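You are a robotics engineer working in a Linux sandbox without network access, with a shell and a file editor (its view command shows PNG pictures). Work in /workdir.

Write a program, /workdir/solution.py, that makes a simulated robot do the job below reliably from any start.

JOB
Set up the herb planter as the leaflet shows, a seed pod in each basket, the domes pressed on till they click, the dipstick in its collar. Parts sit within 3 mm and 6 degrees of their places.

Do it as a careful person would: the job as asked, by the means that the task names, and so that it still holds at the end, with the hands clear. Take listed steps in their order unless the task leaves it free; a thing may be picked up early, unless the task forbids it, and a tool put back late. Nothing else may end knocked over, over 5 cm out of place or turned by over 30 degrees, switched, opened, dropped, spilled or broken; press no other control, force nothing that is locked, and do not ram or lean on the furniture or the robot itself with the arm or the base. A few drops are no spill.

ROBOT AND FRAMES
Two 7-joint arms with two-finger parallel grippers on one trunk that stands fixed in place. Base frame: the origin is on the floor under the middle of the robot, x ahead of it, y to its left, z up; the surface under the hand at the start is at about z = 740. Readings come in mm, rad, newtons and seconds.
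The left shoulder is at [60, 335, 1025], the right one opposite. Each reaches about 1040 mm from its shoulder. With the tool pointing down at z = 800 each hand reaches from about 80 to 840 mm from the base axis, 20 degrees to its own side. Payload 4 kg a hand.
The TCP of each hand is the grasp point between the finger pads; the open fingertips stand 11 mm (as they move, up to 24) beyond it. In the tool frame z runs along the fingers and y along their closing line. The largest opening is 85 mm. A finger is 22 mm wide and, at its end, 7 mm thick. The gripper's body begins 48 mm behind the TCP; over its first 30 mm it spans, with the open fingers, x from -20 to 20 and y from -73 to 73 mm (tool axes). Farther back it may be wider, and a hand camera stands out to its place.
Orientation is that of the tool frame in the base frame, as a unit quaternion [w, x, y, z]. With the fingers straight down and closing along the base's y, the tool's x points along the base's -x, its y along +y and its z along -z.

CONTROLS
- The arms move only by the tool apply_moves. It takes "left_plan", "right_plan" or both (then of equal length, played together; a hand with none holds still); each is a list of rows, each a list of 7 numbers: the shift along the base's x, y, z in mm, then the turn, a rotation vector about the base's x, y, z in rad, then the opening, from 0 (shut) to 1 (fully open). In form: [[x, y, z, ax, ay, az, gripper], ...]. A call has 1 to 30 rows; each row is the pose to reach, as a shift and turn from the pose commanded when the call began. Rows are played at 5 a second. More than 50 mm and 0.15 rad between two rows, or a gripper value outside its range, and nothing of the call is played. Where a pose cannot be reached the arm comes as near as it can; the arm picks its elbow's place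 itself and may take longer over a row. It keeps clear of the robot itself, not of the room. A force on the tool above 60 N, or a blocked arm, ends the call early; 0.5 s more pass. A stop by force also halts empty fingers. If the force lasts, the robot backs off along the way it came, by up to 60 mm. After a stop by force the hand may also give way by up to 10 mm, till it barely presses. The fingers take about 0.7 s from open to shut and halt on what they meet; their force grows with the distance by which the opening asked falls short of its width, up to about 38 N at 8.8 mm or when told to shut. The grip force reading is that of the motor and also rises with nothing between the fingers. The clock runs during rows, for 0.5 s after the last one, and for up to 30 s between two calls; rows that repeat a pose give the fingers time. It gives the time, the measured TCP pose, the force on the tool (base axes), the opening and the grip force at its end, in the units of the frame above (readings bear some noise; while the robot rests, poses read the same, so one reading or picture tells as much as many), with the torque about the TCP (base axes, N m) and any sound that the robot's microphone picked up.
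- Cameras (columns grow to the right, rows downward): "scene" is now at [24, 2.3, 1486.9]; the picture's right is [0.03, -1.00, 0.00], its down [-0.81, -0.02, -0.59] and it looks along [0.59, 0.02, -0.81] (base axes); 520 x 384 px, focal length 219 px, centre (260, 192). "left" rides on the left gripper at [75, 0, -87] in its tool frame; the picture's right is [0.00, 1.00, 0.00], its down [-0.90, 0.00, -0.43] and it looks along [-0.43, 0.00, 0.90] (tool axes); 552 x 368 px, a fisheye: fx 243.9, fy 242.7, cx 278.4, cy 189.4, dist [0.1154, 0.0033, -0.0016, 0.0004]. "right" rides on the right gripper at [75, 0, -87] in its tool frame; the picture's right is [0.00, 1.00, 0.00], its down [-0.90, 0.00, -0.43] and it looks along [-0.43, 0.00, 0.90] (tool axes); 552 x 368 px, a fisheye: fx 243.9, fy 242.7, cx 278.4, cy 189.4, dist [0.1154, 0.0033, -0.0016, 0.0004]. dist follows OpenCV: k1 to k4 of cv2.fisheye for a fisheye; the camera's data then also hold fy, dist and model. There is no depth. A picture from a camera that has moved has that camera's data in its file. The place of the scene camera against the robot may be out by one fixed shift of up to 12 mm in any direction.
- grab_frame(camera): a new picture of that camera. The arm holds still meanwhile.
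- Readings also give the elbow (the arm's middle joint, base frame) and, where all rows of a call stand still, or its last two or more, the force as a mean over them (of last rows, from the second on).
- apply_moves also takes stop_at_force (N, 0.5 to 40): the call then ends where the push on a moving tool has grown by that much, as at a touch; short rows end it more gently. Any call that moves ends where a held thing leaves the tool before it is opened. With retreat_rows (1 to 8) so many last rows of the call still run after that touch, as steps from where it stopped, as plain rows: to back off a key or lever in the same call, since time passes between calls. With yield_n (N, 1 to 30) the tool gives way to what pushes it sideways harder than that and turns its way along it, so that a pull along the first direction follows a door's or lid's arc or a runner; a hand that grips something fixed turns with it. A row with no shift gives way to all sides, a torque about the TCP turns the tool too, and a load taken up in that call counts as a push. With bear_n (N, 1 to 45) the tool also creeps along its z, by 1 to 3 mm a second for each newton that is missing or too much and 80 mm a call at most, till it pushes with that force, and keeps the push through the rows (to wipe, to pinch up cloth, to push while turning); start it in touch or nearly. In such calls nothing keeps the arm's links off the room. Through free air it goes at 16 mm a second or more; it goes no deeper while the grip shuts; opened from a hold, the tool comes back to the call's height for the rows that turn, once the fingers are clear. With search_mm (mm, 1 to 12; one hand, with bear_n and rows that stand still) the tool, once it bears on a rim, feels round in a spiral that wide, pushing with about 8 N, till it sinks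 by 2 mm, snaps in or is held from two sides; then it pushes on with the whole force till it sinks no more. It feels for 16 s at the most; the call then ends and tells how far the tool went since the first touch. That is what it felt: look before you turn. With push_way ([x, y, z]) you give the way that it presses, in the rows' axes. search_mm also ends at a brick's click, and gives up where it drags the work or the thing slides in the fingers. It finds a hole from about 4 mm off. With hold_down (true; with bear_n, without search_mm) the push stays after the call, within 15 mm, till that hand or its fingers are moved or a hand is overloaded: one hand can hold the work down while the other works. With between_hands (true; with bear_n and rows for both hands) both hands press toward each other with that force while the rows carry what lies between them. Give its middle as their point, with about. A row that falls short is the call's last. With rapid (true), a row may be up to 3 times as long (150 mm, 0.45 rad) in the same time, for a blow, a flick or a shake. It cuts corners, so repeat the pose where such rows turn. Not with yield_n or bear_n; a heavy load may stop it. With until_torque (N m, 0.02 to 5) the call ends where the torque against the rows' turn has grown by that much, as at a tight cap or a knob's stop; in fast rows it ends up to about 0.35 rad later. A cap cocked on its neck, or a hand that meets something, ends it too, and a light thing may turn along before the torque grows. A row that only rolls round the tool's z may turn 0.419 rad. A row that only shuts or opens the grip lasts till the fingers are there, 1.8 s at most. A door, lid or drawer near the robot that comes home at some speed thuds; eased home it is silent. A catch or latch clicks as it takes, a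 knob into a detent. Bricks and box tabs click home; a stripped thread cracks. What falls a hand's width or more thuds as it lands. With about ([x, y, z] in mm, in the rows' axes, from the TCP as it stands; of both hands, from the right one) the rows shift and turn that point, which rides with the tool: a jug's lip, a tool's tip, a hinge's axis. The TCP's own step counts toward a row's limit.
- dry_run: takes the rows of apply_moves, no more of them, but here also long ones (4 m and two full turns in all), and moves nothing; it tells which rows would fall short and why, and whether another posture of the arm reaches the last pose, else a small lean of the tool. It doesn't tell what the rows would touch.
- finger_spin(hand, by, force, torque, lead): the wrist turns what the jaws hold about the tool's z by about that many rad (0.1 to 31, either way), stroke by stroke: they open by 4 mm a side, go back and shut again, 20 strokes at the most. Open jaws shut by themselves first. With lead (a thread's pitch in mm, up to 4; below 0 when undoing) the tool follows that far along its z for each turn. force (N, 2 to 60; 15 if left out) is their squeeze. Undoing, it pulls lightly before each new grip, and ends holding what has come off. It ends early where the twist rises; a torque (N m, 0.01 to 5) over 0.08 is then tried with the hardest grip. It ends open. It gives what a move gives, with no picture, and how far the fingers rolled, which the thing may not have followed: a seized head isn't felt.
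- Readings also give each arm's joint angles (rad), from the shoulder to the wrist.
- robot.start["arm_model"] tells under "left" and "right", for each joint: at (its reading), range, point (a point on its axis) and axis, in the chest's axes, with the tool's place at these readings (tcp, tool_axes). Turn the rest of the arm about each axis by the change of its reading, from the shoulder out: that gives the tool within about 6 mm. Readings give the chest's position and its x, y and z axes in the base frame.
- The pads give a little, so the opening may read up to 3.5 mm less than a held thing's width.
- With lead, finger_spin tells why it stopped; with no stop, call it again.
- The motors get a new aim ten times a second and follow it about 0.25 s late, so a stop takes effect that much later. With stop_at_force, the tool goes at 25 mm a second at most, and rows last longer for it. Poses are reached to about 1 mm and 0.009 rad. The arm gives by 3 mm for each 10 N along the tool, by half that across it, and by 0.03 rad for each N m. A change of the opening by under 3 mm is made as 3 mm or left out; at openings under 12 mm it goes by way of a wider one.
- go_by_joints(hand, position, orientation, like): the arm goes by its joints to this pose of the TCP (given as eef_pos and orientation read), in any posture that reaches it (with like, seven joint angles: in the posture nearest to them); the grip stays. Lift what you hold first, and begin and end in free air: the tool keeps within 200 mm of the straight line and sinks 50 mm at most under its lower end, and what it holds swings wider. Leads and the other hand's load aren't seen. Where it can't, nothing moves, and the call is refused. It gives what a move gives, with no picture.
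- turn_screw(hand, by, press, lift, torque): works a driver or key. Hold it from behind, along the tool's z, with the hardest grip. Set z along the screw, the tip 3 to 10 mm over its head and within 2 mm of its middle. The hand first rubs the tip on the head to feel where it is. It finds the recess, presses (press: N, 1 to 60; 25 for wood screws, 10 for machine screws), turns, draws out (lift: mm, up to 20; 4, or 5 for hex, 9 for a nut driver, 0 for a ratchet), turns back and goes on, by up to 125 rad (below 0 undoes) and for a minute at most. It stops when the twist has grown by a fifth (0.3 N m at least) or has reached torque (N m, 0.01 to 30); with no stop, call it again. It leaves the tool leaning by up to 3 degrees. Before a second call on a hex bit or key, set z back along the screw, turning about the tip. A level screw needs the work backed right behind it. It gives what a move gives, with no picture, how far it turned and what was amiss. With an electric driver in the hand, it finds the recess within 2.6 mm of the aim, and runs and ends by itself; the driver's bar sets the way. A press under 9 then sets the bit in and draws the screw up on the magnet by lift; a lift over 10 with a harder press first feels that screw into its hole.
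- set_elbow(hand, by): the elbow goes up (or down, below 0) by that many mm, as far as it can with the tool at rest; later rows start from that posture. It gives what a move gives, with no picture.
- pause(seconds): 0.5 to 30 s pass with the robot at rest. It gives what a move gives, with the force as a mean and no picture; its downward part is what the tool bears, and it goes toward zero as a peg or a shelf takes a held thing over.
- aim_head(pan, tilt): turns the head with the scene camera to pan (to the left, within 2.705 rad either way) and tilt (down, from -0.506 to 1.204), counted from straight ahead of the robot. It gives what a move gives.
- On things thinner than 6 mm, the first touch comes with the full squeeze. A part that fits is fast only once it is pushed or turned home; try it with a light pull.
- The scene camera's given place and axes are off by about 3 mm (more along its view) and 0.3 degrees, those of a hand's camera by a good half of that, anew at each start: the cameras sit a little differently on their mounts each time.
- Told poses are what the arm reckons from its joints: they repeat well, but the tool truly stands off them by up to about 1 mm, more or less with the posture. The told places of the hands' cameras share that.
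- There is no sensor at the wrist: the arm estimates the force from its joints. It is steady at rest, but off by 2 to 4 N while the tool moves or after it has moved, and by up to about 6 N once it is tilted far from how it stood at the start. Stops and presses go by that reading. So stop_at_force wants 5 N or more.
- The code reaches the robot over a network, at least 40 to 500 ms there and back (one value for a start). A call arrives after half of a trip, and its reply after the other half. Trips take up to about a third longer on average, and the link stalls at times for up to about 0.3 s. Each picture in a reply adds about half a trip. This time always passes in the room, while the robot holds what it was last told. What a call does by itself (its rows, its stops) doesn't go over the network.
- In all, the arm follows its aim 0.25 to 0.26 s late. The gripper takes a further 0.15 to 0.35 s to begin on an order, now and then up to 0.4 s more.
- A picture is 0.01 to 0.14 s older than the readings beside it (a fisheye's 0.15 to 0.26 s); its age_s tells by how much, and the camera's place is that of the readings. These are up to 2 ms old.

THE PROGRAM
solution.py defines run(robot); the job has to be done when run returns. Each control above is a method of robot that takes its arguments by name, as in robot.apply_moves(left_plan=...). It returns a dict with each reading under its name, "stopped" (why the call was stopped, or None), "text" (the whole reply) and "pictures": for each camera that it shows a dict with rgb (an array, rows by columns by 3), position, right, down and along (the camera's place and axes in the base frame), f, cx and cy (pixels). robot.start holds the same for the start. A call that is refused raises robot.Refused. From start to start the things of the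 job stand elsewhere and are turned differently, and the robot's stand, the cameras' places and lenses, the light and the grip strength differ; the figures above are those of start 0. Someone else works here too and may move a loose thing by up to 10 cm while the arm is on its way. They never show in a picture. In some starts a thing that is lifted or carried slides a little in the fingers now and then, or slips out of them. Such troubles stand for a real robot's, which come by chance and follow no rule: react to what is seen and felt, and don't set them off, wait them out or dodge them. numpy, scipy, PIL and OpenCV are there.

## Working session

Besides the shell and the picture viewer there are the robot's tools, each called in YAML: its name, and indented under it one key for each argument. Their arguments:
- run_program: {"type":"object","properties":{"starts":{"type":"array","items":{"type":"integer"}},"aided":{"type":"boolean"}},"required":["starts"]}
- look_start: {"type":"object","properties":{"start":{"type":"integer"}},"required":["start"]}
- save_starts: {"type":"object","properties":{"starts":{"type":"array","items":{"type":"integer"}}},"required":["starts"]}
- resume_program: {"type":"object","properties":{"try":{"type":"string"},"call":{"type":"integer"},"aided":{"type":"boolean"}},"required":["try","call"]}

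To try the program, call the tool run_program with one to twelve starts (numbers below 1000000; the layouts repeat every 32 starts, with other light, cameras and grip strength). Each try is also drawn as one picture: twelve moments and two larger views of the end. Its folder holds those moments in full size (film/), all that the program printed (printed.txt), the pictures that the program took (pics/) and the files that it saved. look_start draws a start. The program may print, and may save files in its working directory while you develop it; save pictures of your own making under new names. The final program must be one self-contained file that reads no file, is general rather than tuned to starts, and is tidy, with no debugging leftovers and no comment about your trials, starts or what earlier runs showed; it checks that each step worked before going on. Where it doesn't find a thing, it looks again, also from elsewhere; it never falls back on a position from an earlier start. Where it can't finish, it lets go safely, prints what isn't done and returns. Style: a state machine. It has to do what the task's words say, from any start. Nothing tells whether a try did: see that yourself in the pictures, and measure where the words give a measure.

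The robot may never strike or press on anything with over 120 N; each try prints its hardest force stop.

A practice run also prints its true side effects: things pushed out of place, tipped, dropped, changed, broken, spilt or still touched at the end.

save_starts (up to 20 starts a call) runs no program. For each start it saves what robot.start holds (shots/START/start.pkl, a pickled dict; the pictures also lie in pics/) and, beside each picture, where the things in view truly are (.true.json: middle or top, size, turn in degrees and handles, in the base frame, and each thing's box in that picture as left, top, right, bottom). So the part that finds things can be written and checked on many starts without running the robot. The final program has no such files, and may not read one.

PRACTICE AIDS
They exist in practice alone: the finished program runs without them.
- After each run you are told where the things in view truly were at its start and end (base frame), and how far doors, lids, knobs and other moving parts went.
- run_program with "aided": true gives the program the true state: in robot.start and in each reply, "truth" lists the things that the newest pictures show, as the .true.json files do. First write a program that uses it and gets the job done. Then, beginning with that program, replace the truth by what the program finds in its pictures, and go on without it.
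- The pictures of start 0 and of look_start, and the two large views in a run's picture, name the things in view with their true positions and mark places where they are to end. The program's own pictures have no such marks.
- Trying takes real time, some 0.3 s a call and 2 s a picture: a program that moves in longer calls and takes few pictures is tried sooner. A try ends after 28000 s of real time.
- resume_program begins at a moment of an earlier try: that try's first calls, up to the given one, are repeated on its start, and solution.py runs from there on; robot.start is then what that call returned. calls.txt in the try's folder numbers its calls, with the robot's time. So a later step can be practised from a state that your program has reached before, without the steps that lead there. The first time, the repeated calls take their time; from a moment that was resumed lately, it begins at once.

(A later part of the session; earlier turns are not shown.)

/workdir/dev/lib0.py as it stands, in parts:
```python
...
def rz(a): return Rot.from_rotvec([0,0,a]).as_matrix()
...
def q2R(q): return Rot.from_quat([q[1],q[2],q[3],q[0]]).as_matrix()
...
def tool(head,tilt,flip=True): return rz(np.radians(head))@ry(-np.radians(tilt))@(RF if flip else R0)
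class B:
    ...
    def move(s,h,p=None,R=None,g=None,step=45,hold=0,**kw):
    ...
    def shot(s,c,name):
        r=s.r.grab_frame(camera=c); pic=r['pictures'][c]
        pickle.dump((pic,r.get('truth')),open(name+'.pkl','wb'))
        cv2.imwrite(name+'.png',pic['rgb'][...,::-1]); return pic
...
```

run_program:
  starts: [0]
  aided: true

```text
start 0: the program ran to its end; ended at 144 s after 106 calls; force stops 0; side effects: none; picture: runs/004_start0/film.png
truly, at the start (base frame, mm): planter tank middle [477.0, 11.0, 775.0], turned -16.0 degrees; planter deck middle [702.0, 62.0, 758.0], turned -89.0 degrees; net basket middle [481.0, 336.0, 767.0], turned -178.0 degrees; peat seed pod middle [514.0, 213.0, 772.0], turned -106.0 degrees; net basket middle [545.0, 147.0, 767.0], turned 8.0 degrees; peat seed pod middle [782.0, 442.0, 772.0], turned -66.0 degrees; net basket middle [538.0, -252.0, 767.0], turned 34.0 degrees; peat seed pod middle [796.0, -59.0, 772.0], turned 113.0 degrees; net basket middle [843.0, -232.0, 767.0], turned 56.0 degrees; peat seed pod middle [709.0, -399.0, 772.0], turned -139.0 degrees; water dipstick middle [562.0, -343.0, 790.0], turned -68.0 degrees; seedling dome middle [737.0, 269.0, 758.0], turned 55.0 degrees; seedling dome middle [788.0, 357.0, 758.0], turned -148.0 degrees; seedling dome middle [458.0, -178.0, 758.0], turned -110.0 degrees; seedling dome middle [628.0, -229.0, 758.0], turned -139.0 degrees; dipstick holder middle [562.0, -343.0, 765.0], turned -68.0 degrees
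truly, at the end (base frame, mm): planter tank middle [477.0, 11.0, 775.0], turned -16.0 degrees; planter deck middle [702.0, 63.0, 758.0], turned -89.0 degrees; net basket middle [482.0, 337.0, 767.0], turned -179.0 degrees; peat seed pod middle [514.0, 212.0, 772.0], turned -106.0 degrees; net basket middle [545.0, 147.0, 767.0], turned 8.0 degrees; peat seed pod middle [782.0, 442.0, 772.0], turned -66.0 degrees; net basket middle [538.0, -252.0, 767.0], turned 34.0 degrees; peat seed pod middle [796.0, -59.0, 772.0], turned 113.0 degrees; net basket middle [843.0, -232.0, 767.0], turned 56.0 degrees; peat seed pod middle [709.0, -399.0, 772.0], turned -139.0 degrees; water dipstick middle [562.0, -343.0, 790.0], turned -68.0 degrees; seedling dome middle [737.0, 270.0, 758.0], turned 55.0 degrees; seedling dome middle [788.0, 357.0, 758.0], turned -148.0 degrees; seedling dome middle [458.0, -178.0, 758.0], turned -110.0 degrees; seedling dome middle [628.0, -229.0, 758.0], turned -139.0 degrees; leaflet middle [956.0, 33.0, 873.0], turned -88.0 degrees
12.0 None []
  extra {'left_mean force': [-1.02, 0.37, -0.38], 'right_mean force': [0.7, 0.48, 1.2]}
move left [731.  269.  767.9] -> [731.3, 269.4, 768.1] F [-1.1, 0.4, -0.4] w 60.7 0.0 t 113.7 None []
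move left [731.  269.  917.4] -> [731.0, 269.1, 918.0] F [0.0, -0.9, -0.4] w 60.7 0.1 t 115.2 None []
move left [693.5  62.  891.7] -> [693.9, 62.4, 891.6] F [-0.8, -0.1, 0.7] w 69.9 0.0 t 116.8 None []
move left [693.5  62.  821.7] -> [693.0, 62.4, 822.4] F [-1.2, -1.6, -0.1] w 69.9 0.2 t 118.2 None []
move left [693.5  62.  781.7] -> [693.8, 62.0, 782.2] F [-0.8, -1.5, -0.3] w 69.9 0.0 t 119.5 None []
  extra {'left_mean force': [-0.66, -1.55, -0.32], 'right_mean force': [0.43, 0.04, 1.44]}
move left [693.5  62.  781.7] -> [693.7, 62.1, 782.1] F [-0.8, -1.4, -0.3] w 27.6 0.0 t 121.5 None []
  extra {'left_mean force': [-0.55, -1.59, -0.17], 'right_mean force': [0.44, 0.04, 1.45]}
move left [693.5  62.  781.7] -> [693.7, 62.0, 782.1] F [-0.3, -1.8, -0.2] w 26.0 17.9 t 122.8 None []
  extra {'left_mean force': [-0.44, -1.58, -0.25], 'right_mean force': [0.47, 0.08, 1.45]}
move left [693.5  62.  781.7] -> [693.7, 62.0, 782.1] F [-0.2, -1.7, -0.5] w 26.0 18.2 t 124.0 None []
  extra {'left_mean force': [-0.27, -1.62, -0.4], 'right_mean force': [0.5, 0.07, 1.45]}
move left [693.5  62.  781.7] -> [693.7, 62.0, 782.1] F [-0.4, -1.4, -0.6] w 26.0 30.1 t 125.3 None []
move left [693.5  62.  931.7] -> [693.3, 62.7, 931.8] F [-0.7, -0.7, -0.4] w 26.0 29.9 t 127.1 None []
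move left [480.  126.  985.4] -> [479.3, 126.7, 985.4] F [-0.5, -1.6, -2.3] w 26.0 29.6 t 130.4 None []
move left [480.   -4.  985.4] -> [479.9, -3.9, 985.6] F [0.3, 1.5, -3.2] w 26.0 29.1 t 131.7 None []
move left [ 480.    -4.  1030.4] -> [479.5, -3.7, 1030.6] F [1.2, 1.2, -3.9] w 26.0 29.3 t 133.0 None []
move left [480.  126.  985.4] -> [479.4, 126.3, 985.0] F [-1.0, -1.7, -2.0] w 26.0 29.1 t 134.7 None []
move left [693.5  62.  931.7] -> [693.4, 61.9, 931.6] F [0.4, 0.2, -0.8] w 26.0 29.7 t 137.8 None []
move left [693.5  62.  791.7] -> [693.6, 62.1, 791.5] F [-0.3, -0.6, -1.1] w 26.0 29.5 t 139.4 None []
move left [693.5  62.  782.2] -> [693.3, 62.4, 782.5] F [-0.2, -0.5, -0.9] w 26.0 29.1 t 140.3 None []
  extra {'left_mean force': [-0.3, -0.35, 0.06], 'right_mean force': [0.44, -0.62, 1.08]}
move left [693.5  62.  782.2] -> [693.3, 62.3, 782.4] F [-0.3, -0.3, 0.4] w 38.4 0.1 t 142.1 None []
move left [693.5  62.  931.7] -> [693.5, 61.7, 932.6] F [-1.1, -0.1, -0.4] w 38.4 0.1 t 143.7 None []
```

```bash
cd /workdir/runs/004_start0; grep -v extra printed.txt | awk '{print}' | grep -E "rebase| w [2-5]" | sed 's/.*F \[/F [/' | head -70; python3 -c "
import cv2,numpy as np
ims=[cv2.rotate(cv2.imread(f'{s}_{t}.png'),cv2.ROTATE_180) for s in 'bask pod dome deck'.split() for t in ('side','under')]
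ims=[cv2.resize(i[60:300,150:400] if k<6 else i[60:300,150:400],None,fx=2,fy=2,interpolation=cv2.INTER_CUBIC) for k,i in enumerate(ims)]
cv2.imwrite('/workdir/pics/m.png',np.vstack([np.hstack(ims[i::2]) for i in range(2)]))
ims=[cv2.imread(f'{s}_{t}.png') for s in 'bask pod dome deck'.split() for t in ('above','at','held')]
cv2.imwrite('/workdir/pics/m2.png',np.vstack([np.hstack(ims[i*3:i*3+3]) for i in range(4)]))
"
```

```text
  rebase [ -3.4 -19.9  10.3] , tilt: [0.028, 0.944]
F [0.4, 0.0, 0.1] w 52.4 0.1 t 19.8 None []
F [0.5, 0.1, 0.2] w 49.2 0.0 t 21.1 None []
F [0.5, 0.1, 0.1] w 46.7 1.9 t 22.3 None []
F [0.5, 0.1, 0.2] w 46.7 18.0 t 23.9 None []
F [0.2, 0.1, -0.6] w 46.7 17.9 t 26.4 None []
F [-0.3, 0.5, -0.8] w 46.7 18.2 t 30.6 None []
F [0.8, 0.5, -1.5] w 46.7 18.4 t 32.2 None []
F [-0.4, -0.8, -1.6] w 46.7 17.9 t 33.5 None []
F [0.6, -0.8, 0.0] w 46.7 18.5 t 36.2 None []
F [0.1, -1.7, 1.4] w 46.7 18.2 t 39.4 None []
F [1.7, -0.4, 1.4] w 46.7 18.0 t 40.9 None []
F [0.9, 0.0, 1.7] w 46.7 17.9 t 42.5 None []
F [0.4, -0.5, 0.7] w 55.2 0.0 t 48.6 None []
F [0.0, 0.0, -0.4] w 55.2 0.1 t 49.9 None []
F [0.3, -0.8, 0.8] w 55.2 0.1 t 50.9 None []
F [0.3, -1.0, 1.0] w 34.0 0.0 t 52.8 None []
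F [0.3, -0.9, 1.0] w 31.3 0.1 t 54.1 None []
F [0.3, -0.9, 0.9] w 28.3 0.4 t 55.3 None []
F [0.5, -1.0, 0.9] w 28.1 17.5 t 56.8 None []
F [0.0, -0.9, 0.2] w 28.1 17.4 t 59.2 None []
F [-1.1, 0.8, -1.8] w 28.1 17.3 t 62.9 None []
F [0.1, 0.2, -0.5] w 28.1 17.3 t 65.3 None []
F [-0.1, -0.6, -1.1] w 28.1 17.4 t 67.3 None []
F [-0.7, 0.0, -2.1] w 28.1 17.3 t 70.0 None []
F [-1.9, 0.2, -1.6] w 28.1 16.9 t 73.3 None []
F [1.4, 0.4, 1.6] w 28.1 16.8 t 74.7 None []
F [1.0, -0.3, 0.6] w 28.1 17.3 t 75.6 None []
F [1.1, -0.3, 0.8] w 45.3 0.0 t 77.4 None []
F [0.5, -1.2, 0.8] w 45.3 0.0 t 79.7 None []
F [-0.7, 1.8, -0.3] w 49.9 0.0 t 87.4 None []
F [-0.7, 1.8, -0.2] w 47.1 0.1 t 88.7 None []
F [-0.6, 1.7, -0.1] w 44.9 1.7 t 89.9 None []
F [-0.9, 1.8, 0.3] w 43.7 9.4 t 91.6 None []
F [-0.5, 0.4, 0.4] w 43.7 9.2 t 94.0 None []
F [1.7, -0.5, -0.9] w 43.7 8.6 t 97.3 None []
F [-0.1, -1.3, -2.5] w 43.7 9.3 t 99.7 None []
F [0.8, 0.5, -1.9] w 43.7 9.1 t 101.8 None []
F [-0.1, 0.4, -1.2] w 43.7 8.4 t 104.4 None []
F [-0.3, -0.7, 0.0] w 43.7 9.4 t 108.2 None []
F [-0.8, 1.2, -1.7] w 43.7 8.0 t 110.4 None []
F [-0.8, 0.3, -0.5] w 43.7 9.3 t 112.0 None []
F [-0.8, -1.4, -0.3] w 27.6 0.0 t 121.5 None []
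F [-0.3, -1.8, -0.2] w 26.0 17.9 t 122.8 None []
F [-0.2, -1.7, -0.5] w 26.0 18.2 t 124.0 None []
F [-0.4, -1.4, -0.6] w 26.0 30.1 t 125.3 None []
F [-0.7, -0.7, -0.4] w 26.0 29.9 t 127.1 None []
F [-0.5, -1.6, -2.3] w 26.0 29.6 t 130.4 None []
F [0.3, 1.5, -3.2] w 26.0 29.1 t 131.7 None []
F [1.2, 1.2, -3.9] w 26.0 29.3 t 133.0 None []
F [-1.0, -1.7, -2.0] w 26.0 29.1 t 134.7 None []
F [0.4, 0.2, -0.8] w 26.0 29.7 t 137.8 None []
F [-0.3, -0.6, -1.1] w 26.0 29.5 t 139.4 None []
F [-0.2, -0.5, -0.9] w 26.0 29.1 t 140.3 None []
F [-0.3, -0.3, 0.4] w 38.4 0.1 t 142.1 None []
F [-1.1, -0.1, -0.4] w 38.4 0.1 t 143.7 None []
```

View /workdir/pics/m.png

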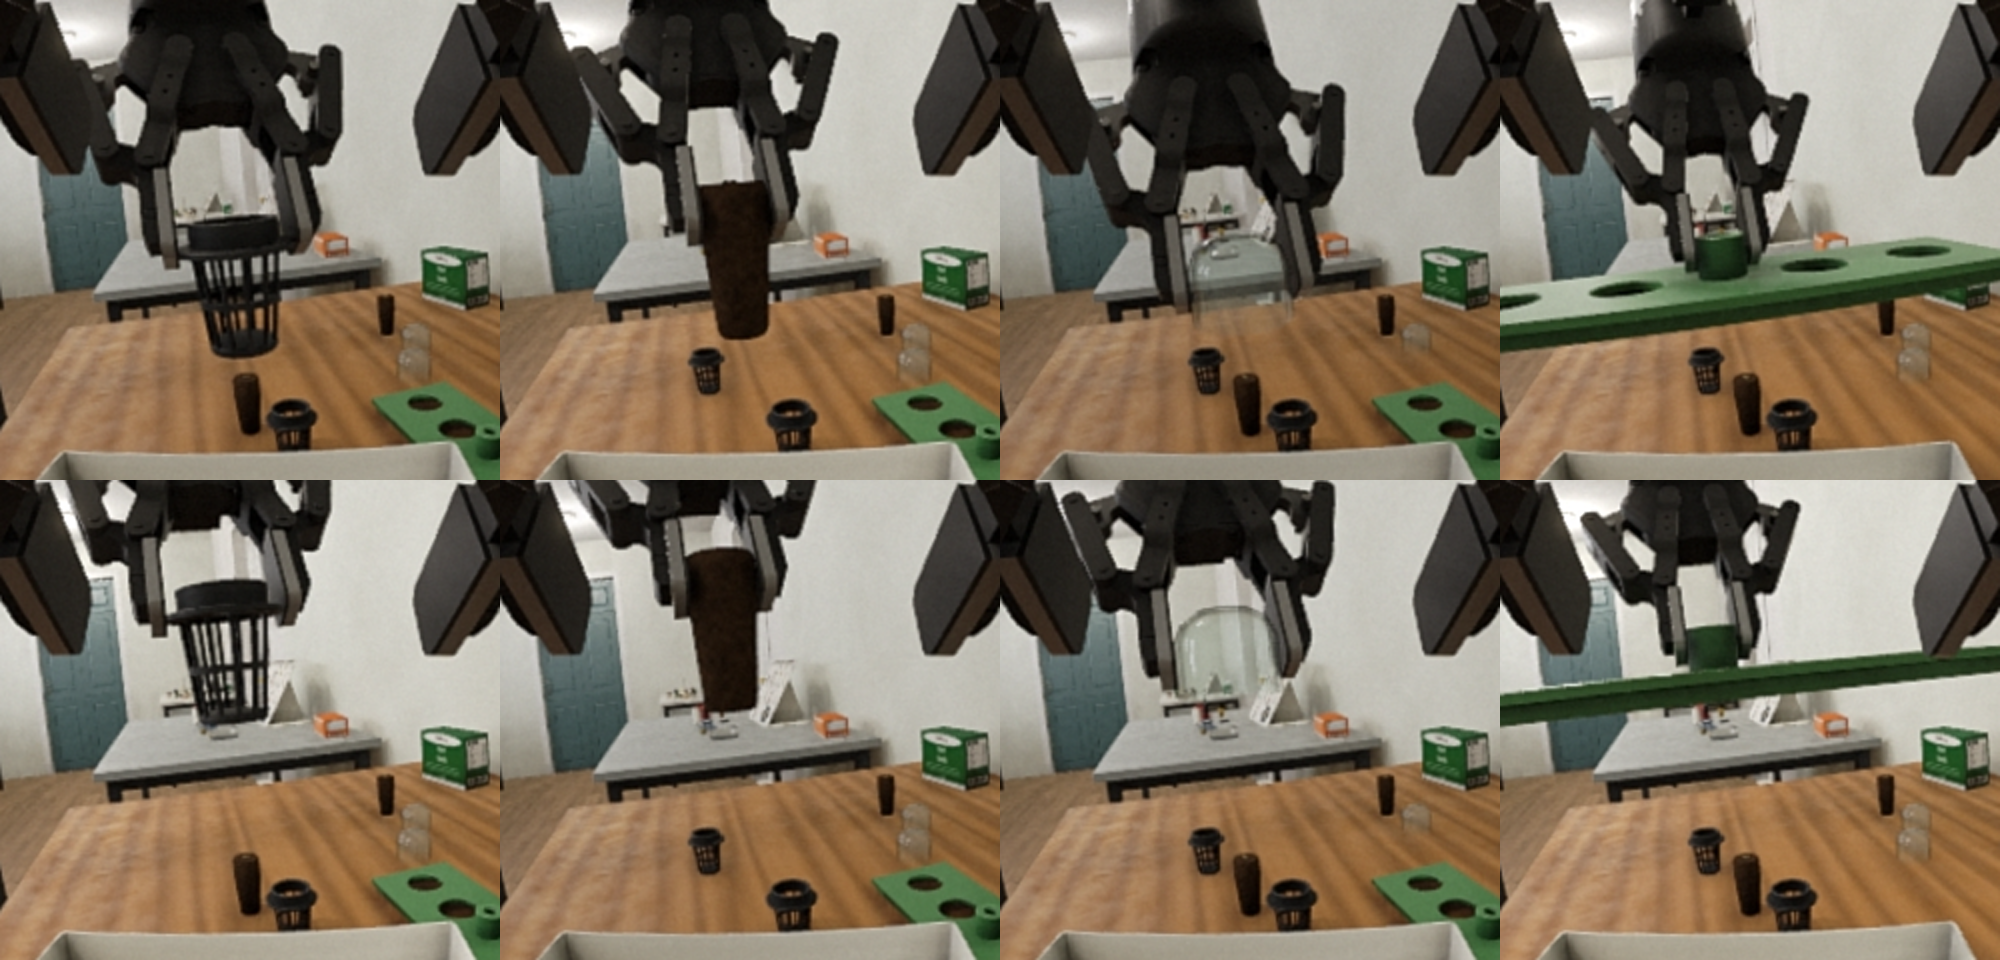

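View /workdir/pics/m2.png

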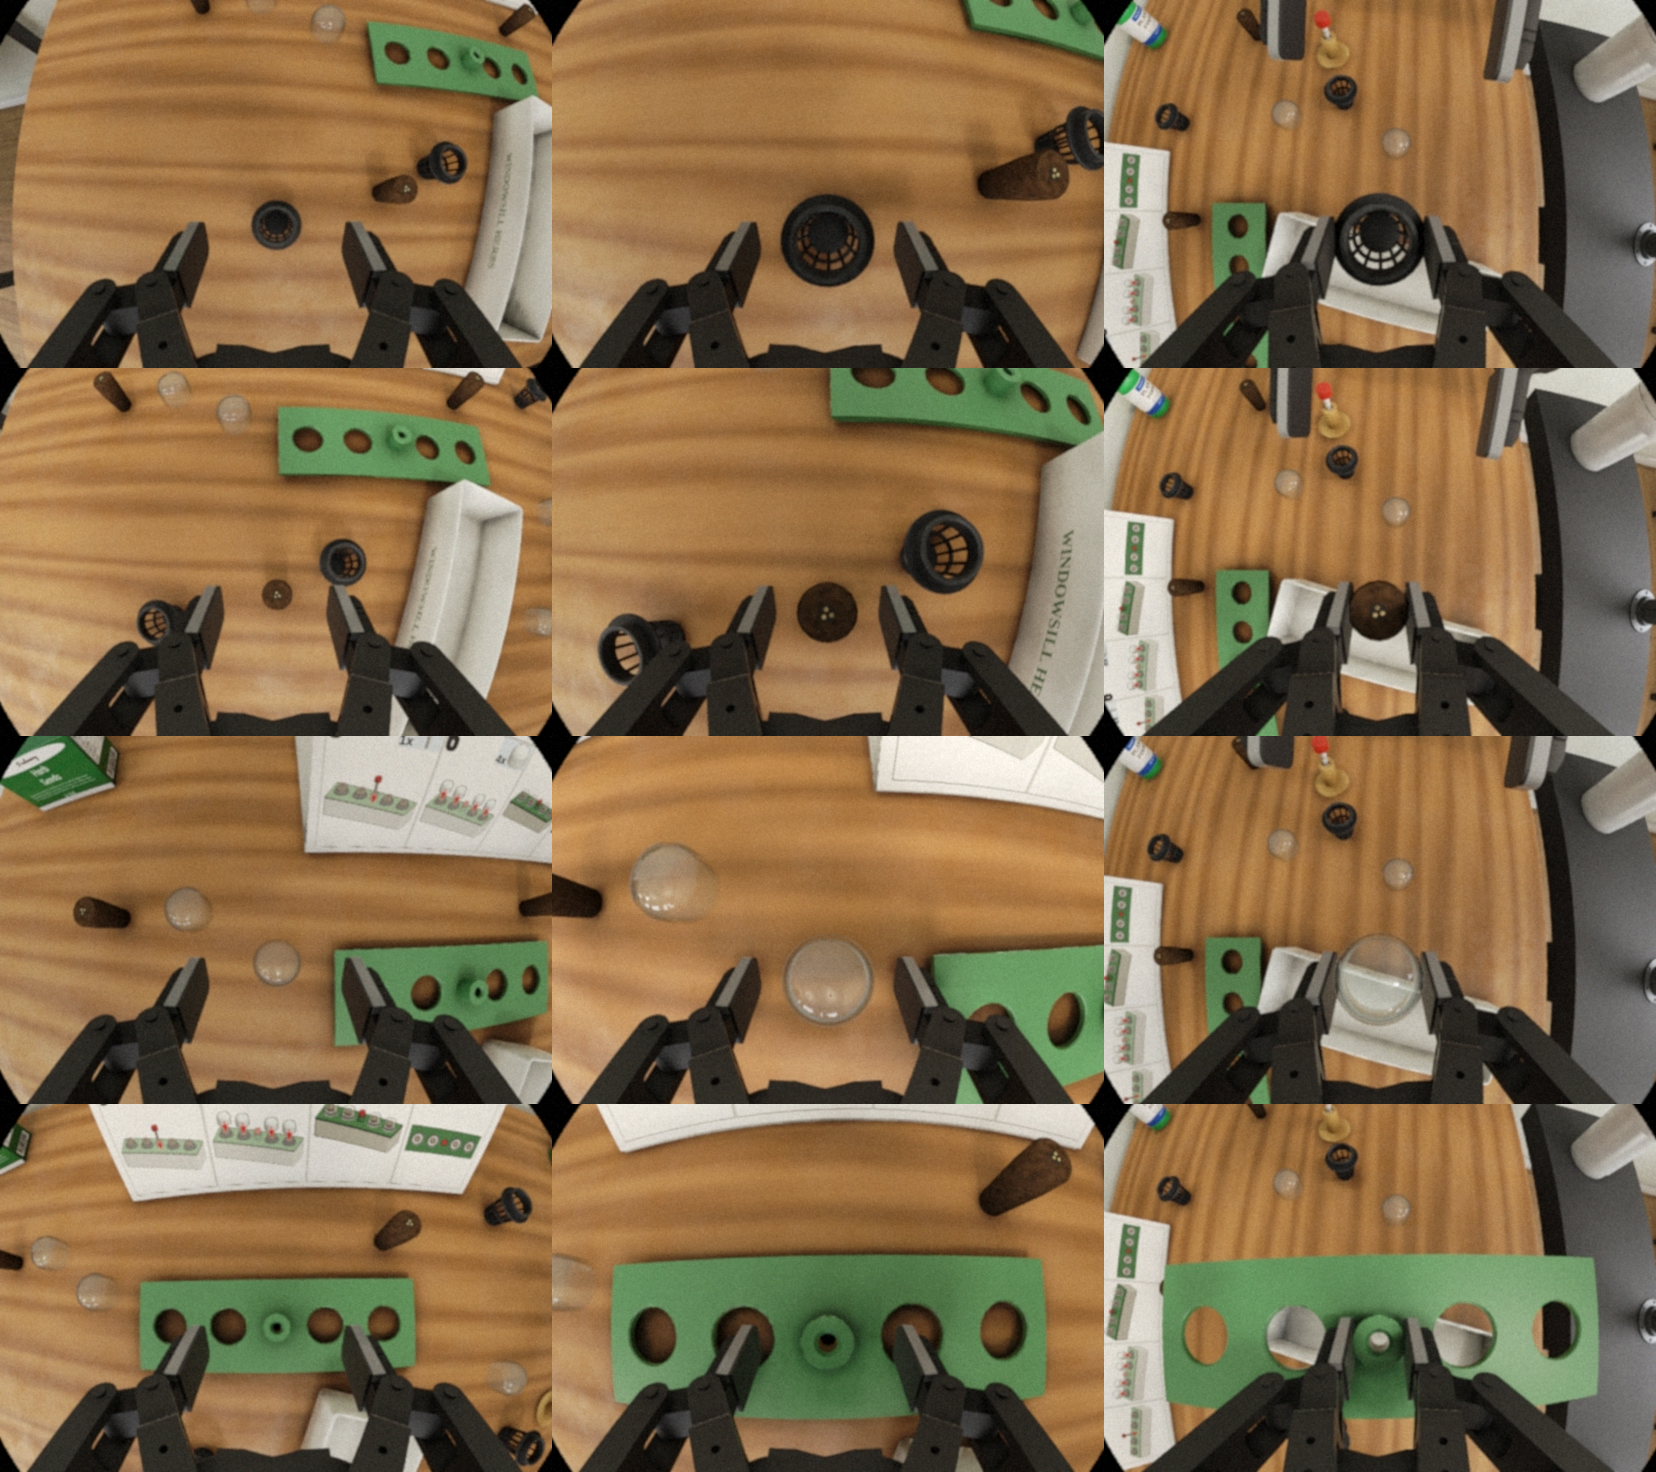

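```bash
cd /workdir && cat > dev/geo.py <<'E'
import numpy as np, cv2, pickle, json
def project(pic,P):
    P=np.asarray(P,float); d=P-np.asarray(pic['position'])
    x=d@np.asarray(pic['right']); y=d@np.asarray(pic['down']); z=d@np.asarray(pic['along'])
    if 'dist' in pic:
        r=np.hypot(x,y)+1e-9; th=np.arctan2(r,z); k=pic['dist']; t2=th*th
        td=th*(1+t2*(k[0]+t2*(k[1]+t2*(k[2]+t2*k[3]))))
        return np.stack([pic['cx']+pic['f']*td*x/r, pic['cy']+pic['fy']*td*y/r],-1)
    return np.stack([pic['cx']+pic['f']*x/z,pic['cy']+pic['f']*y/z],-1)
def rect(pic,o,u,v,ur,vr,s):
    U,V=np.meshgrid(np.arange(ur[0],ur[1],1/s),np.arange(vr[0],vr[1],1/s))
    P=np.array(o,float)+U[...,None]*np.array(u,float)+V[...,None]*np.array(v,float)
    q=project(pic,P).astype(np.float32)
    return cv2.remap(pic['rgb'][...,::-1].copy(),q[...,0],q[...,1],cv2.INTER_CUBIC)
def grid(im,ur,vr,s,step=10):
    im=im.copy()
    for a in range(int(np.ceil(ur[0]/step))*step,int(ur[1]),step):
        for b in range(int(np.ceil(vr[0]/step))*step,int(vr[1]),step):
            cv2.drawMarker(im,(int((a-ur[0])*s),int((b-vr[0])*s)),(0,255,255),cv2.MARKER_CROSS,5)
        cv2.putText(im,str(a),(int((a-ur[0])*s)-8,12),0,.4,(255,0,0))
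    for b in range(int(np.ceil(vr[0]/step))*step,int(vr[1]),step): cv2.putText(im,str(b),(0,int((b-vr[0])*s)+4),0,.4,(255,0,0))
    return im
def load(f): return pickle.load(open(f,'rb'))[0]
E
python3 - <<'E'
import sys; sys.path.insert(0,'dev')
from geo import *
out=[]
for n,y,z in [('bask',-65,985-49),('pod',-65,995-53),('dome',-65,965-17),('deck',-10,975-27+4)]:
    pic=load(f'runs/004_start0/{n}_under.pkl'); print(pic['position'])
    ur=(-30,30); vr=(-70,10); s=8
    im=rect(pic,(480,y,z+45),(1,0,0),(0,0,-1),ur,vr,s)
    im=(255*(im/255.)**0.6).astype(np.uint8)
    out.append(grid(im,ur,vr,s))
top=np.hstack(out)
pic=load('runs/004_start0/deck_above2.pkl')
ur=(-160,160); vr=(-55,55)
a=np.radians(-89); 
im=grid(rect(pic,(702,62,754),(np.cos(a),np.sin(a),0),(np.sin(a),-np.cos(a),0),ur,vr,6),ur,vr,6)
cv2.imwrite('pics/m.png',np.vstack([top,im]))
E
```

```text
[ 454.8 -262.7 1004.1]
[ 454.9 -262.7 1004.1]
[ 454.8 -262.7 1004.1]
[ 454.6 -262.8 1004. ]
```

View /workdir/pics/m.png

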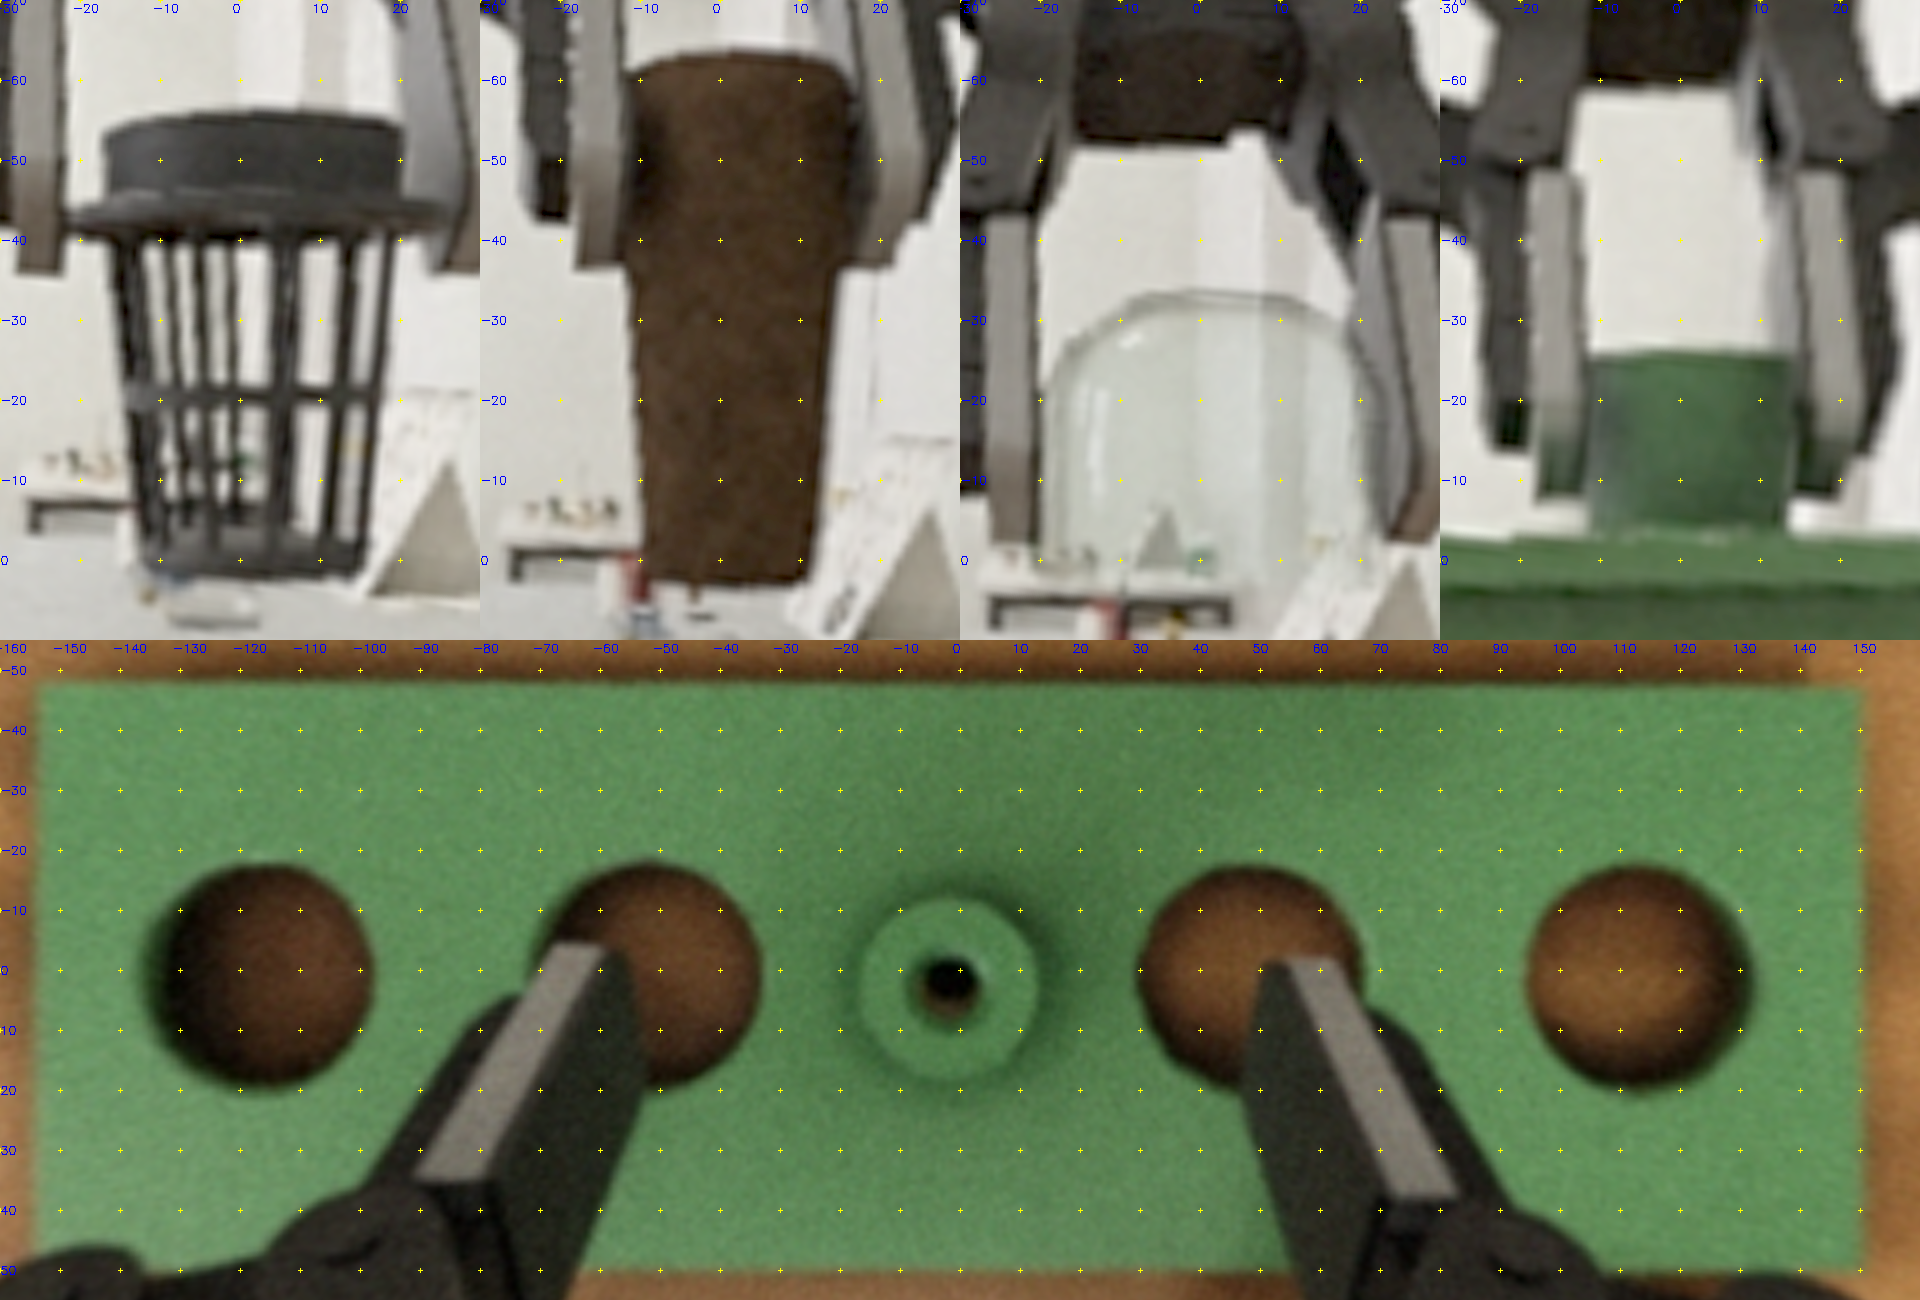

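```bash
cd /workdir && cat > dev/e3.py <<'E'
SH={'left':np.array([60,335,1025.]),'right':np.array([60,-335,1025.])}
def ext(w): return 24-57.15*(1-np.sqrt(1-((w/2-5)/57.15)**2))
def hand_pts(w):
    e=ext(w); P=[]
    for sy in(-1,1):
        for x in(-11,0,11):
            for dz,th in((0,0),(0,7),(8,11),(20,14),(37,18),(50,27),(20,0),(37,0)): P.append((x,sy*(w/2+th),e-dz))
        for x in(-20,20):
            for y in(0,25,50,73): P+= [(x,sy*y,-48),(x,sy*y,-78)]
    for x in(-40,40):
        for y in(-40,0,40): P+=[(x,y,-85),(x,y,-130)]
    return np.array(P,float)
def clearance(p,R,w,obs):
    P=p+hand_pts(w)@R.T; c=40
    for o in obs:
        d=P[:,:2]-o['c']
        if 'yaw' in o:
            a=o['yaw']; u=np.abs(d@[np.cos(a),np.sin(a)])-150; v=np.abs(d@[-np.sin(a),np.cos(a)])-48
            h=np.hypot(np.maximum(u,0),np.maximum(v,0))+np.minimum(np.maximum(u,v),0)
        else: h=np.linalg.norm(d,axis=1)-o['r']
        dz=P[:,2]-o['top']
        c=min(c,np.min(np.where(dz>0,np.hypot(np.maximum(h,0),dz),np.maximum(h,dz))))
    return c
def armcost(h,p,R):
    W=p-310*R[:,2]-SH[h]; d=np.linalg.norm(W)
    if d>715 or d<290: return 100+abs(d-500)/10
    u=W/d; up=np.array([0,0,1.])-u*u[2]; up/=np.linalg.norm(up)
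    a=(420**2+d*d-314**2)/(2*d); E=u*a+up*np.sqrt(420**2-a*a); f=(W-E)/314
    bend=np.degrees(np.arccos(f@R[:,2]))
    return max(0,25-bend)/5+max(0,d-680)/10+max(0,340-d)/15
def wrap(a): return (a+180)%360-180
SPEC={'basket':dict(z=44,w=47,open=66,shut=43,dep=15),'pod':dict(z=53,w=28,open=48,shut=25,dep=13),'dome':dict(z=19,w=43,open=62,shut=40,dep=13),'deck':dict(z=28,w=26,open=46,shut=15,dep=17),'water':dict(z=85,w=22,open=44,shut=16,dep=15)}
class P(B):
    def __init__(s,r):
        super().__init__(r); s.head={'left':180.,'right':-180.}; s.head['left']=-180.; s.head['right']=180.; s.tilt={'left':0,'right':0}; s.known={}
    def go(s,h,p,head=None,tilt=None,g=None,**kw):
        head=s.head[h] if head is None else head; tilt=s.tilt[h] if tilt is None else tilt
        p=np.array(p,float)
        for it in range(3):
            n=int(abs(head-s.head[h])//100)+1
            p0=s.p[h].copy(); h0=s.head[h]; t0=s.tilt[h]
            for k in range(1,n+1):
                R=tool(h0+(head-h0)*k/n,t0+(tilt-t0)*k/n)
                r=s.move(h,p0+(p-p0)*k/n,R,g,**kw)
            s.head[h]=head; s.tilt[h]=tilt
            if kw or np.linalg.norm(s.p[h]-p)<.01: break
        return r
    def things(s,name): return [t for t in s.last['truth'] if name in t['name']]
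    def near(s,name,p): return min(s.things(name),key=lambda t:np.linalg.norm(np.array(t['centre'])[:len(p)]-p))
    def obs(s,skip):
        o=[]
        for t in s.last['truth']:
            c=np.array(t['centre'][:2])
            if t is skip or 'leaflet' in t['name']: continue
            if 'tank' in t['name']: o.append(dict(c=c,yaw=np.radians(t['yaw']),top=810))
            elif 'deck' in t['name']: o+= [dict(c=c,yaw=np.radians(t['yaw']),top=t['foot_top_z'][1]-20),dict(c=c,r=13,top=t['foot_top_z'][1])]
            elif np.linalg.norm(c-skip['centre'][:2])>10: o.append(dict(c=c,r=t['size'][0]/2,top=t['foot_top_z'][1]))
        return o
    def choose(s,h,c,sp,obs,heads=None,tilt=30,w=None):
        best=None; rad=np.degrees(np.arctan2(c[1]-SH[h][1],c[0]-60)); sg=-1 if h=='left' else 1
        for hd in (heads if heads is not None else np.arange(-130,131,10)):
            R=tool(hd,tilt); p=c-R[:,2]*sp['dep']
            cl=clearance(p,R,w or sp['open'],obs)
            k=armcost(h,p,R)+armcost(h,np.array([p[0],p[1],930]),R)+max(0,15-cl)+max(0,4-cl)*10+abs(hd-rad-sg*35)/40
            if best is None or k<best[0]: best=(k,hd,cl)
        print('choose',h,np.round(c),best); return best
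    def inhand(s,h,name,tag):
        t=s.near(name,s.p[h]); R=q2R(s.last[h+'_orientation'])
        d=np.array(t['centre'])-s.last[h+'_eef_pos']
        print('INHAND',name,tag,np.round(rz(-np.radians(s.head[h]))@d,1),'tilt',t['tilt'],'yaw',round(wrap(t['yaw']-s.head[h])),'w',s.last[h+'_gripper_width'],'t',s.last['clock'],'J',s.last[h+'_joint angles'])
        return t
    def park(s,h):
        sg=1 if h=='left' else -1
        s.go(h,[480,sg*480,1000],head=-sg*30,tilt=10)
def run(robot):
    b=P(robot)
    b.go('left',[480,330,1050],0,0); b.go('right',[480,-330,1050],0,0)
    b.park('left'); b.park('right')
    robot.aim_head(pan=0,tilt=0.9)
    b.last=robot.grab_frame(camera='scene')
    first=b.last['truth']; print(len(first))
    def cycle(name,t,goal):
        sp=SPEC[name]; c=np.array([*t['centre'][:2],t['foot_top_z'][0]+sp['z']],float)
        h='left' if c[1]>(0 if name!='deck' else b.things('tank')[0]['centre'][1]) else 'right'
        o='left' if h=='right' else 'right'
        if abs(b.p[o][1])<470 or b.p[o][2]<990: b.park(o)
        for it in range(3):
            heads=None if name!='deck' else [wrap(t['yaw']+90) if abs(wrap(t['yaw']+90))<90 else wrap(t['yaw']-90)]
            k,hd,cl=b.choose(h,c,sp,b.obs(t),heads)
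            R=tool(hd,30); p=c-R[:,2]*sp['dep']
            b.go(h,[p[0],p[1],930],hd,30,g=sp['open'])
            b.go(h,p+[0,0,45])
            t=b.near(name,c[:2])
            if np.linalg.norm(c[:2]-t['centre'][:2])>2:
                print('MOVED',name,c,t); c[:2]=t['centre'][:2]; b.go(h,[p[0],p[1],930]); continue
            b.go(h,p); t=b.near(name,c[:2])
            if np.linalg.norm(c[:2]-t['centre'][:2])>2:
                print('MOVEDLATE',name,c,t); c[:2]=t['centre'][:2]; b.go(h,[p[0],p[1],930]); continue
            break
        b.move(h,g=sp['shut'],hold=2); b.inhand(h,name,'grip')
        zc=960 if name=='water' else 930
        b.go(h,[p[0],p[1],zc]); b.inhand(h,name,'lift')
        g=goal(); gc=np.array([g[0],g[1],g[2]+sp['z']])
        heads=None
        if name=='deck':
            ty=b.things('tank')[0]['yaw']; dy=t['yaw']-hd
            heads=[x for x in (wrap(ty-dy),wrap(ty-dy+180))]
        k,hd,cl=b.choose(h,gc,sp,b.obs(dict(centre=gc,name='')),heads,w=sp['w']+10)
        R=tool(hd,30); p=gc-R[:,2]*sp['dep']
        b.go(h,[p[0],p[1],zc],hd); t=b.inhand(h,name,'carry')
        if b.last[h+'_gripper_width']<sp['w']-2.5 or t['centre'][2]<850:
            print('DROPPED',name,t); b.r.pause(seconds=2); b.last=robot.grab_frame(camera='scene'); print('DROPPED2',b.near(name,np.array(t['centre']))); b.shot(h,'drop'); return False
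        g=goal(); gc=np.array([g[0],g[1],g[2]+sp['z']]); 
        p=np.array([*(b.p[h][:2]+gc[:2]-t['centre'][:2]),p[2]+(b.p[h][2]-(t['foot_top_z'][0]+sp['z'])+R[2,2]*sp['dep'])*0])
        pre={'deck':14,'basket':46,'pod':56,'water':80,'dome':20}[name]
        b.go(h,p+[0,0,pre]); b.inhand(h,name,'pre')
        if name in('water','deck'): b.shot(h,name+'_pre')
        r=b.go(h,p+[0,0,{'deck':-1,'basket':5,'pod':16,'water':3,'dome':-1}[name]],stop_at_force=7); b.inhand(h,name,'down')
        print('TEXT',r['text'].split('head pan')[-1], r['stopped'])
        r=b.move(h,g=sp['w']+12,hold=1); 
        b.go(h,b.p[h]+[0,0,45]); t=b.near(name,gc); print('PLACED',name,np.round(np.array(t['centre'][:2])-g[:2],1),t['foot_top_z'],t['tilt'])
        if name=='dome':
            R=tool(hd,30); tip=np.array([*t['centre'][:2],t['foot_top_z'][1]])
            low=R@np.array([-11,0,24.]); print(low)
            b.go(h,tip-low+[0,0,6],g=0,hold=2)
            r=b.go(h,tip-low-[0,0,22],stop_at_force=40); print('PRESS',r['stopped'],r[h+'_ft_force'],r[h+'_eef_pos'][2]+low[2],r['text'].split('head pan')[-1])
            b.go(h,b.p[h]+[0,0,30]); t=b.near(name,gc); print('PRESSED',name,np.round(np.array(t['centre'][:2])-g[:2],1),t['foot_top_z'],t['tilt'])
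        b.go(h,[*b.p[h][:2],930]); return True
    def slot(u,z):
        def f():
            d=b.things('deck')[0]; a=np.radians(d['yaw']); return np.array([d['centre'][0]+u*np.cos(a),d['centre'][1]+u*np.sin(a),z])
        return f
    def loose(name):
        d=b.things('deck')[0]
        return [t for t in b.things(name) if t['foot_top_z'][0]<747 and t['tilt']<5]
    if not cycle('deck',b.things('deck')[0],lambda:np.array([*b.things('tank')[0]['centre'][:2],800.])): return
    for name,z in(('basket',774),('pod',776),('water',759),('dome',819)):
        for u in ((-113,113,-50,50) if name!='water' else (0,)):
            l=loose(name)
            if not l: print('NONE',name); continue
            if not cycle(name,min(l,key=lambda t:np.linalg.norm(t['centre'][:2]-slot(u,z)()[:2])),slot(u,z)): pass
        b.shot('left',name+'_doneL'); b.shot('right',name+'_doneR'); b.last=robot.grab_frame(camera='scene')
    b.park('left'); b.park('right'); b.last=robot.grab_frame(camera='scene')
    for t in b.last['truth']: print('END',t['name'],t['centre'],t['foot_top_z'],t['tilt'])
E
cat dev/lib0.py dev/e3.py > solution.py
```

```text
(no output)
```

run_program:
  starts: [0]
  aided: true

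```text
start 0: the program ran to its end; ended at 326 s after 206 calls; force stops 0; side effects: none; picture: runs/005_start0/film.png
truly, at the start (base frame, mm): planter tank middle [477.0, 11.0, 775.0], turned -16.0 degrees; planter deck middle [702.0, 62.0, 758.0], turned -89.0 degrees; net basket middle [481.0, 336.0, 767.0], turned -178.0 degrees; peat seed pod middle [514.0, 213.0, 772.0], turned -106.0 degrees; net basket middle [545.0, 147.0, 767.0], turned 8.0 degrees; peat seed pod middle [782.0, 442.0, 772.0], turned -66.0 degrees; net basket middle [538.0, -252.0, 767.0], turned 34.0 degrees; peat seed pod middle [796.0, -59.0, 772.0], turned 113.0 degrees; net basket middle [843.0, -232.0, 767.0], turned 56.0 degrees; peat seed pod middle [709.0, -399.0, 772.0], turned -139.0 degrees; water dipstick middle [562.0, -343.0, 790.0], turned -68.0 degrees; seedling dome middle [737.0, 269.0, 758.0], turned 55.0 degrees; seedling dome middle [788.0, 357.0, 758.0], turned -148.0 degrees; seedling dome middle [458.0, -178.0, 758.0], turned -110.0 degrees; seedling dome middle [628.0, -229.0, 758.0], turned -139.0 degrees; dipstick holder middle [562.0, -343.0, 765.0], turned -68.0 degrees
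truly, at the end (base frame, mm): planter tank middle [475.0, 11.0, 775.0], turned -16.0 degrees; planter deck middle [475.0, 10.0, 819.0], turned 164.0 degrees; net basket middle [366.0, 41.0, 800.0], turned 144.0 degrees; peat seed pod middle [368.0, 41.0, 809.0], turned -133.0 degrees; net basket middle [585.0, -21.0, 800.0], turned 2.0 degrees; peat seed pod middle [428.0, 24.0, 809.0], turned -115.0 degrees; net basket middle [523.0, -3.0, 800.0], turned 34.0 degrees; peat seed pod middle [583.0, -21.0, 809.0], turned 132.0 degrees; net basket middle [427.0, 23.0, 800.0], turned 110.0 degrees; peat seed pod middle [523.0, -3.0, 809.0], turned -102.0 degrees; water dipstick middle [475.0, 10.0, 807.0], turned -28.0 degrees; seedling dome middle [523.0, -3.0, 837.0], turned 95.0 degrees; seedling dome middle [427.0, 23.0, 837.0], turned -118.0 degrees; seedling dome middle [585.0, -21.0, 838.0], turned -81.0 degrees; seedling dome middle [366.0, 41.0, 837.0], turned -69.0 degrees; dipstick holder middle [562.0, -343.0, 765.0], turned -68.0 degrees
72056   0.         -26.28460969]
  extra {'left_mean force': [-0.13, -0.31, 0.0], 'right_mean force': [-0.03, -0.32, 0.74]}
move left [424.5  24.  888.3] -> [424.3, 24.7, 886.5] F [-0.1, -0.3, 0.1] w 0.0 30.2 t 316.6 None []
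  extra {'heard': 'snap', 'stopped in row 1 (left hand)': "the force on the tool changed by as much as was asked; the commanded pose now lies on the row's line, as far along as the tool got"}
move left [424.5  24.  860.3] -> [424.5, 24.0, 881.3] F [-0.6, 0.8, 3.9] w 0.0 28.0 t 318.5 stopped in row 1 (left hand): the force on the tool changed by as much as was asked; the commanded pose now lies on the row's line, as far along as the tool got []
PRESS stopped in row 1 (left hand): the force on the tool changed by as much as was asked; the commanded pose now lies on the row's line, as far along as the tool got [-0.6, 0.8, 3.9] 855.0153903091734 , tilt: [0.002, 0.899]
heard: snap
stopped in row 1 (left hand): the force on the tool changed by as much as was asked; the commanded pose now lies on the row's line, as far along as the tool got
move left [424.5  24.  911.3] -> [423.5, 24.2, 910.4] F [-0.8, -0.3, -0.3] w 0.0 30.6 t 319.3 None []
PRESSED dome [ 0.1 -0.8] [818.0, 855.0] 0
move left [424.5  24.  930. ] -> [424.3, 25.0, 928.9] F [-0.1, 0.3, -1.2] w 0.0 30.4 t 320.2 None []
move left [ 480.  480. 1000.] -> [479.2, 480.7, 999.1] F [0.2, -0.6, 0.0] w 0.0 30.5 t 324.2 None []
  extra {'left_mean force': [0.3, -0.15, -0.15], 'right_mean force': [0.75, -0.07, 1.05]}
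move right [ 480. -480. 1000.] -> [479.9, -481.2, 999.5] F [1.0, -0.2, 1.4] w 0.0 24.5 t 325.9 None []
END planter tank [475.0, 11.0, 775.0] [740.0, 810.0] 0
END planter deck [475.0, 10.0, 819.0] [801.0, 837.0] 0
END net basket [366.0, 41.0, 800.0] [773.0, 828.0] 0
END peat seed pod [368.0, 41.0, 809.0] [777.0, 841.0] 0
END net basket [585.0, -21.0, 800.0] [773.0, 828.0] 0
END peat seed pod [428.0, 24.0, 809.0] [777.0, 841.0] 0
END net basket [523.0, -3.0, 800.0] [773.0, 828.0] 0
END peat seed pod [583.0, -21.0, 809.0] [777.0, 841.0] 0
END net basket [427.0, 23.0, 800.0] [773.0, 828.0] 0
END peat seed pod [523.0, -3.0, 809.0] [777.0, 841.0] 0
END water dipstick [475.0, 10.0, 807.0] [762.0, 853.0] 0
END seedling dome [523.0, -3.0, 837.0] [818.0, 855.0] 0
END seedling dome [427.0, 23.0, 837.0] [818.0, 855.0] 0
END seedling dome [585.0, -21.0, 838.0] [819.0, 856.0] 0
END seedling dome [366.0, 41.0, 837.0] [818.0, 855.0] 0
END dipstick holder [562.0, -343.0, 765.0] [740.0, 790.0] 0
```

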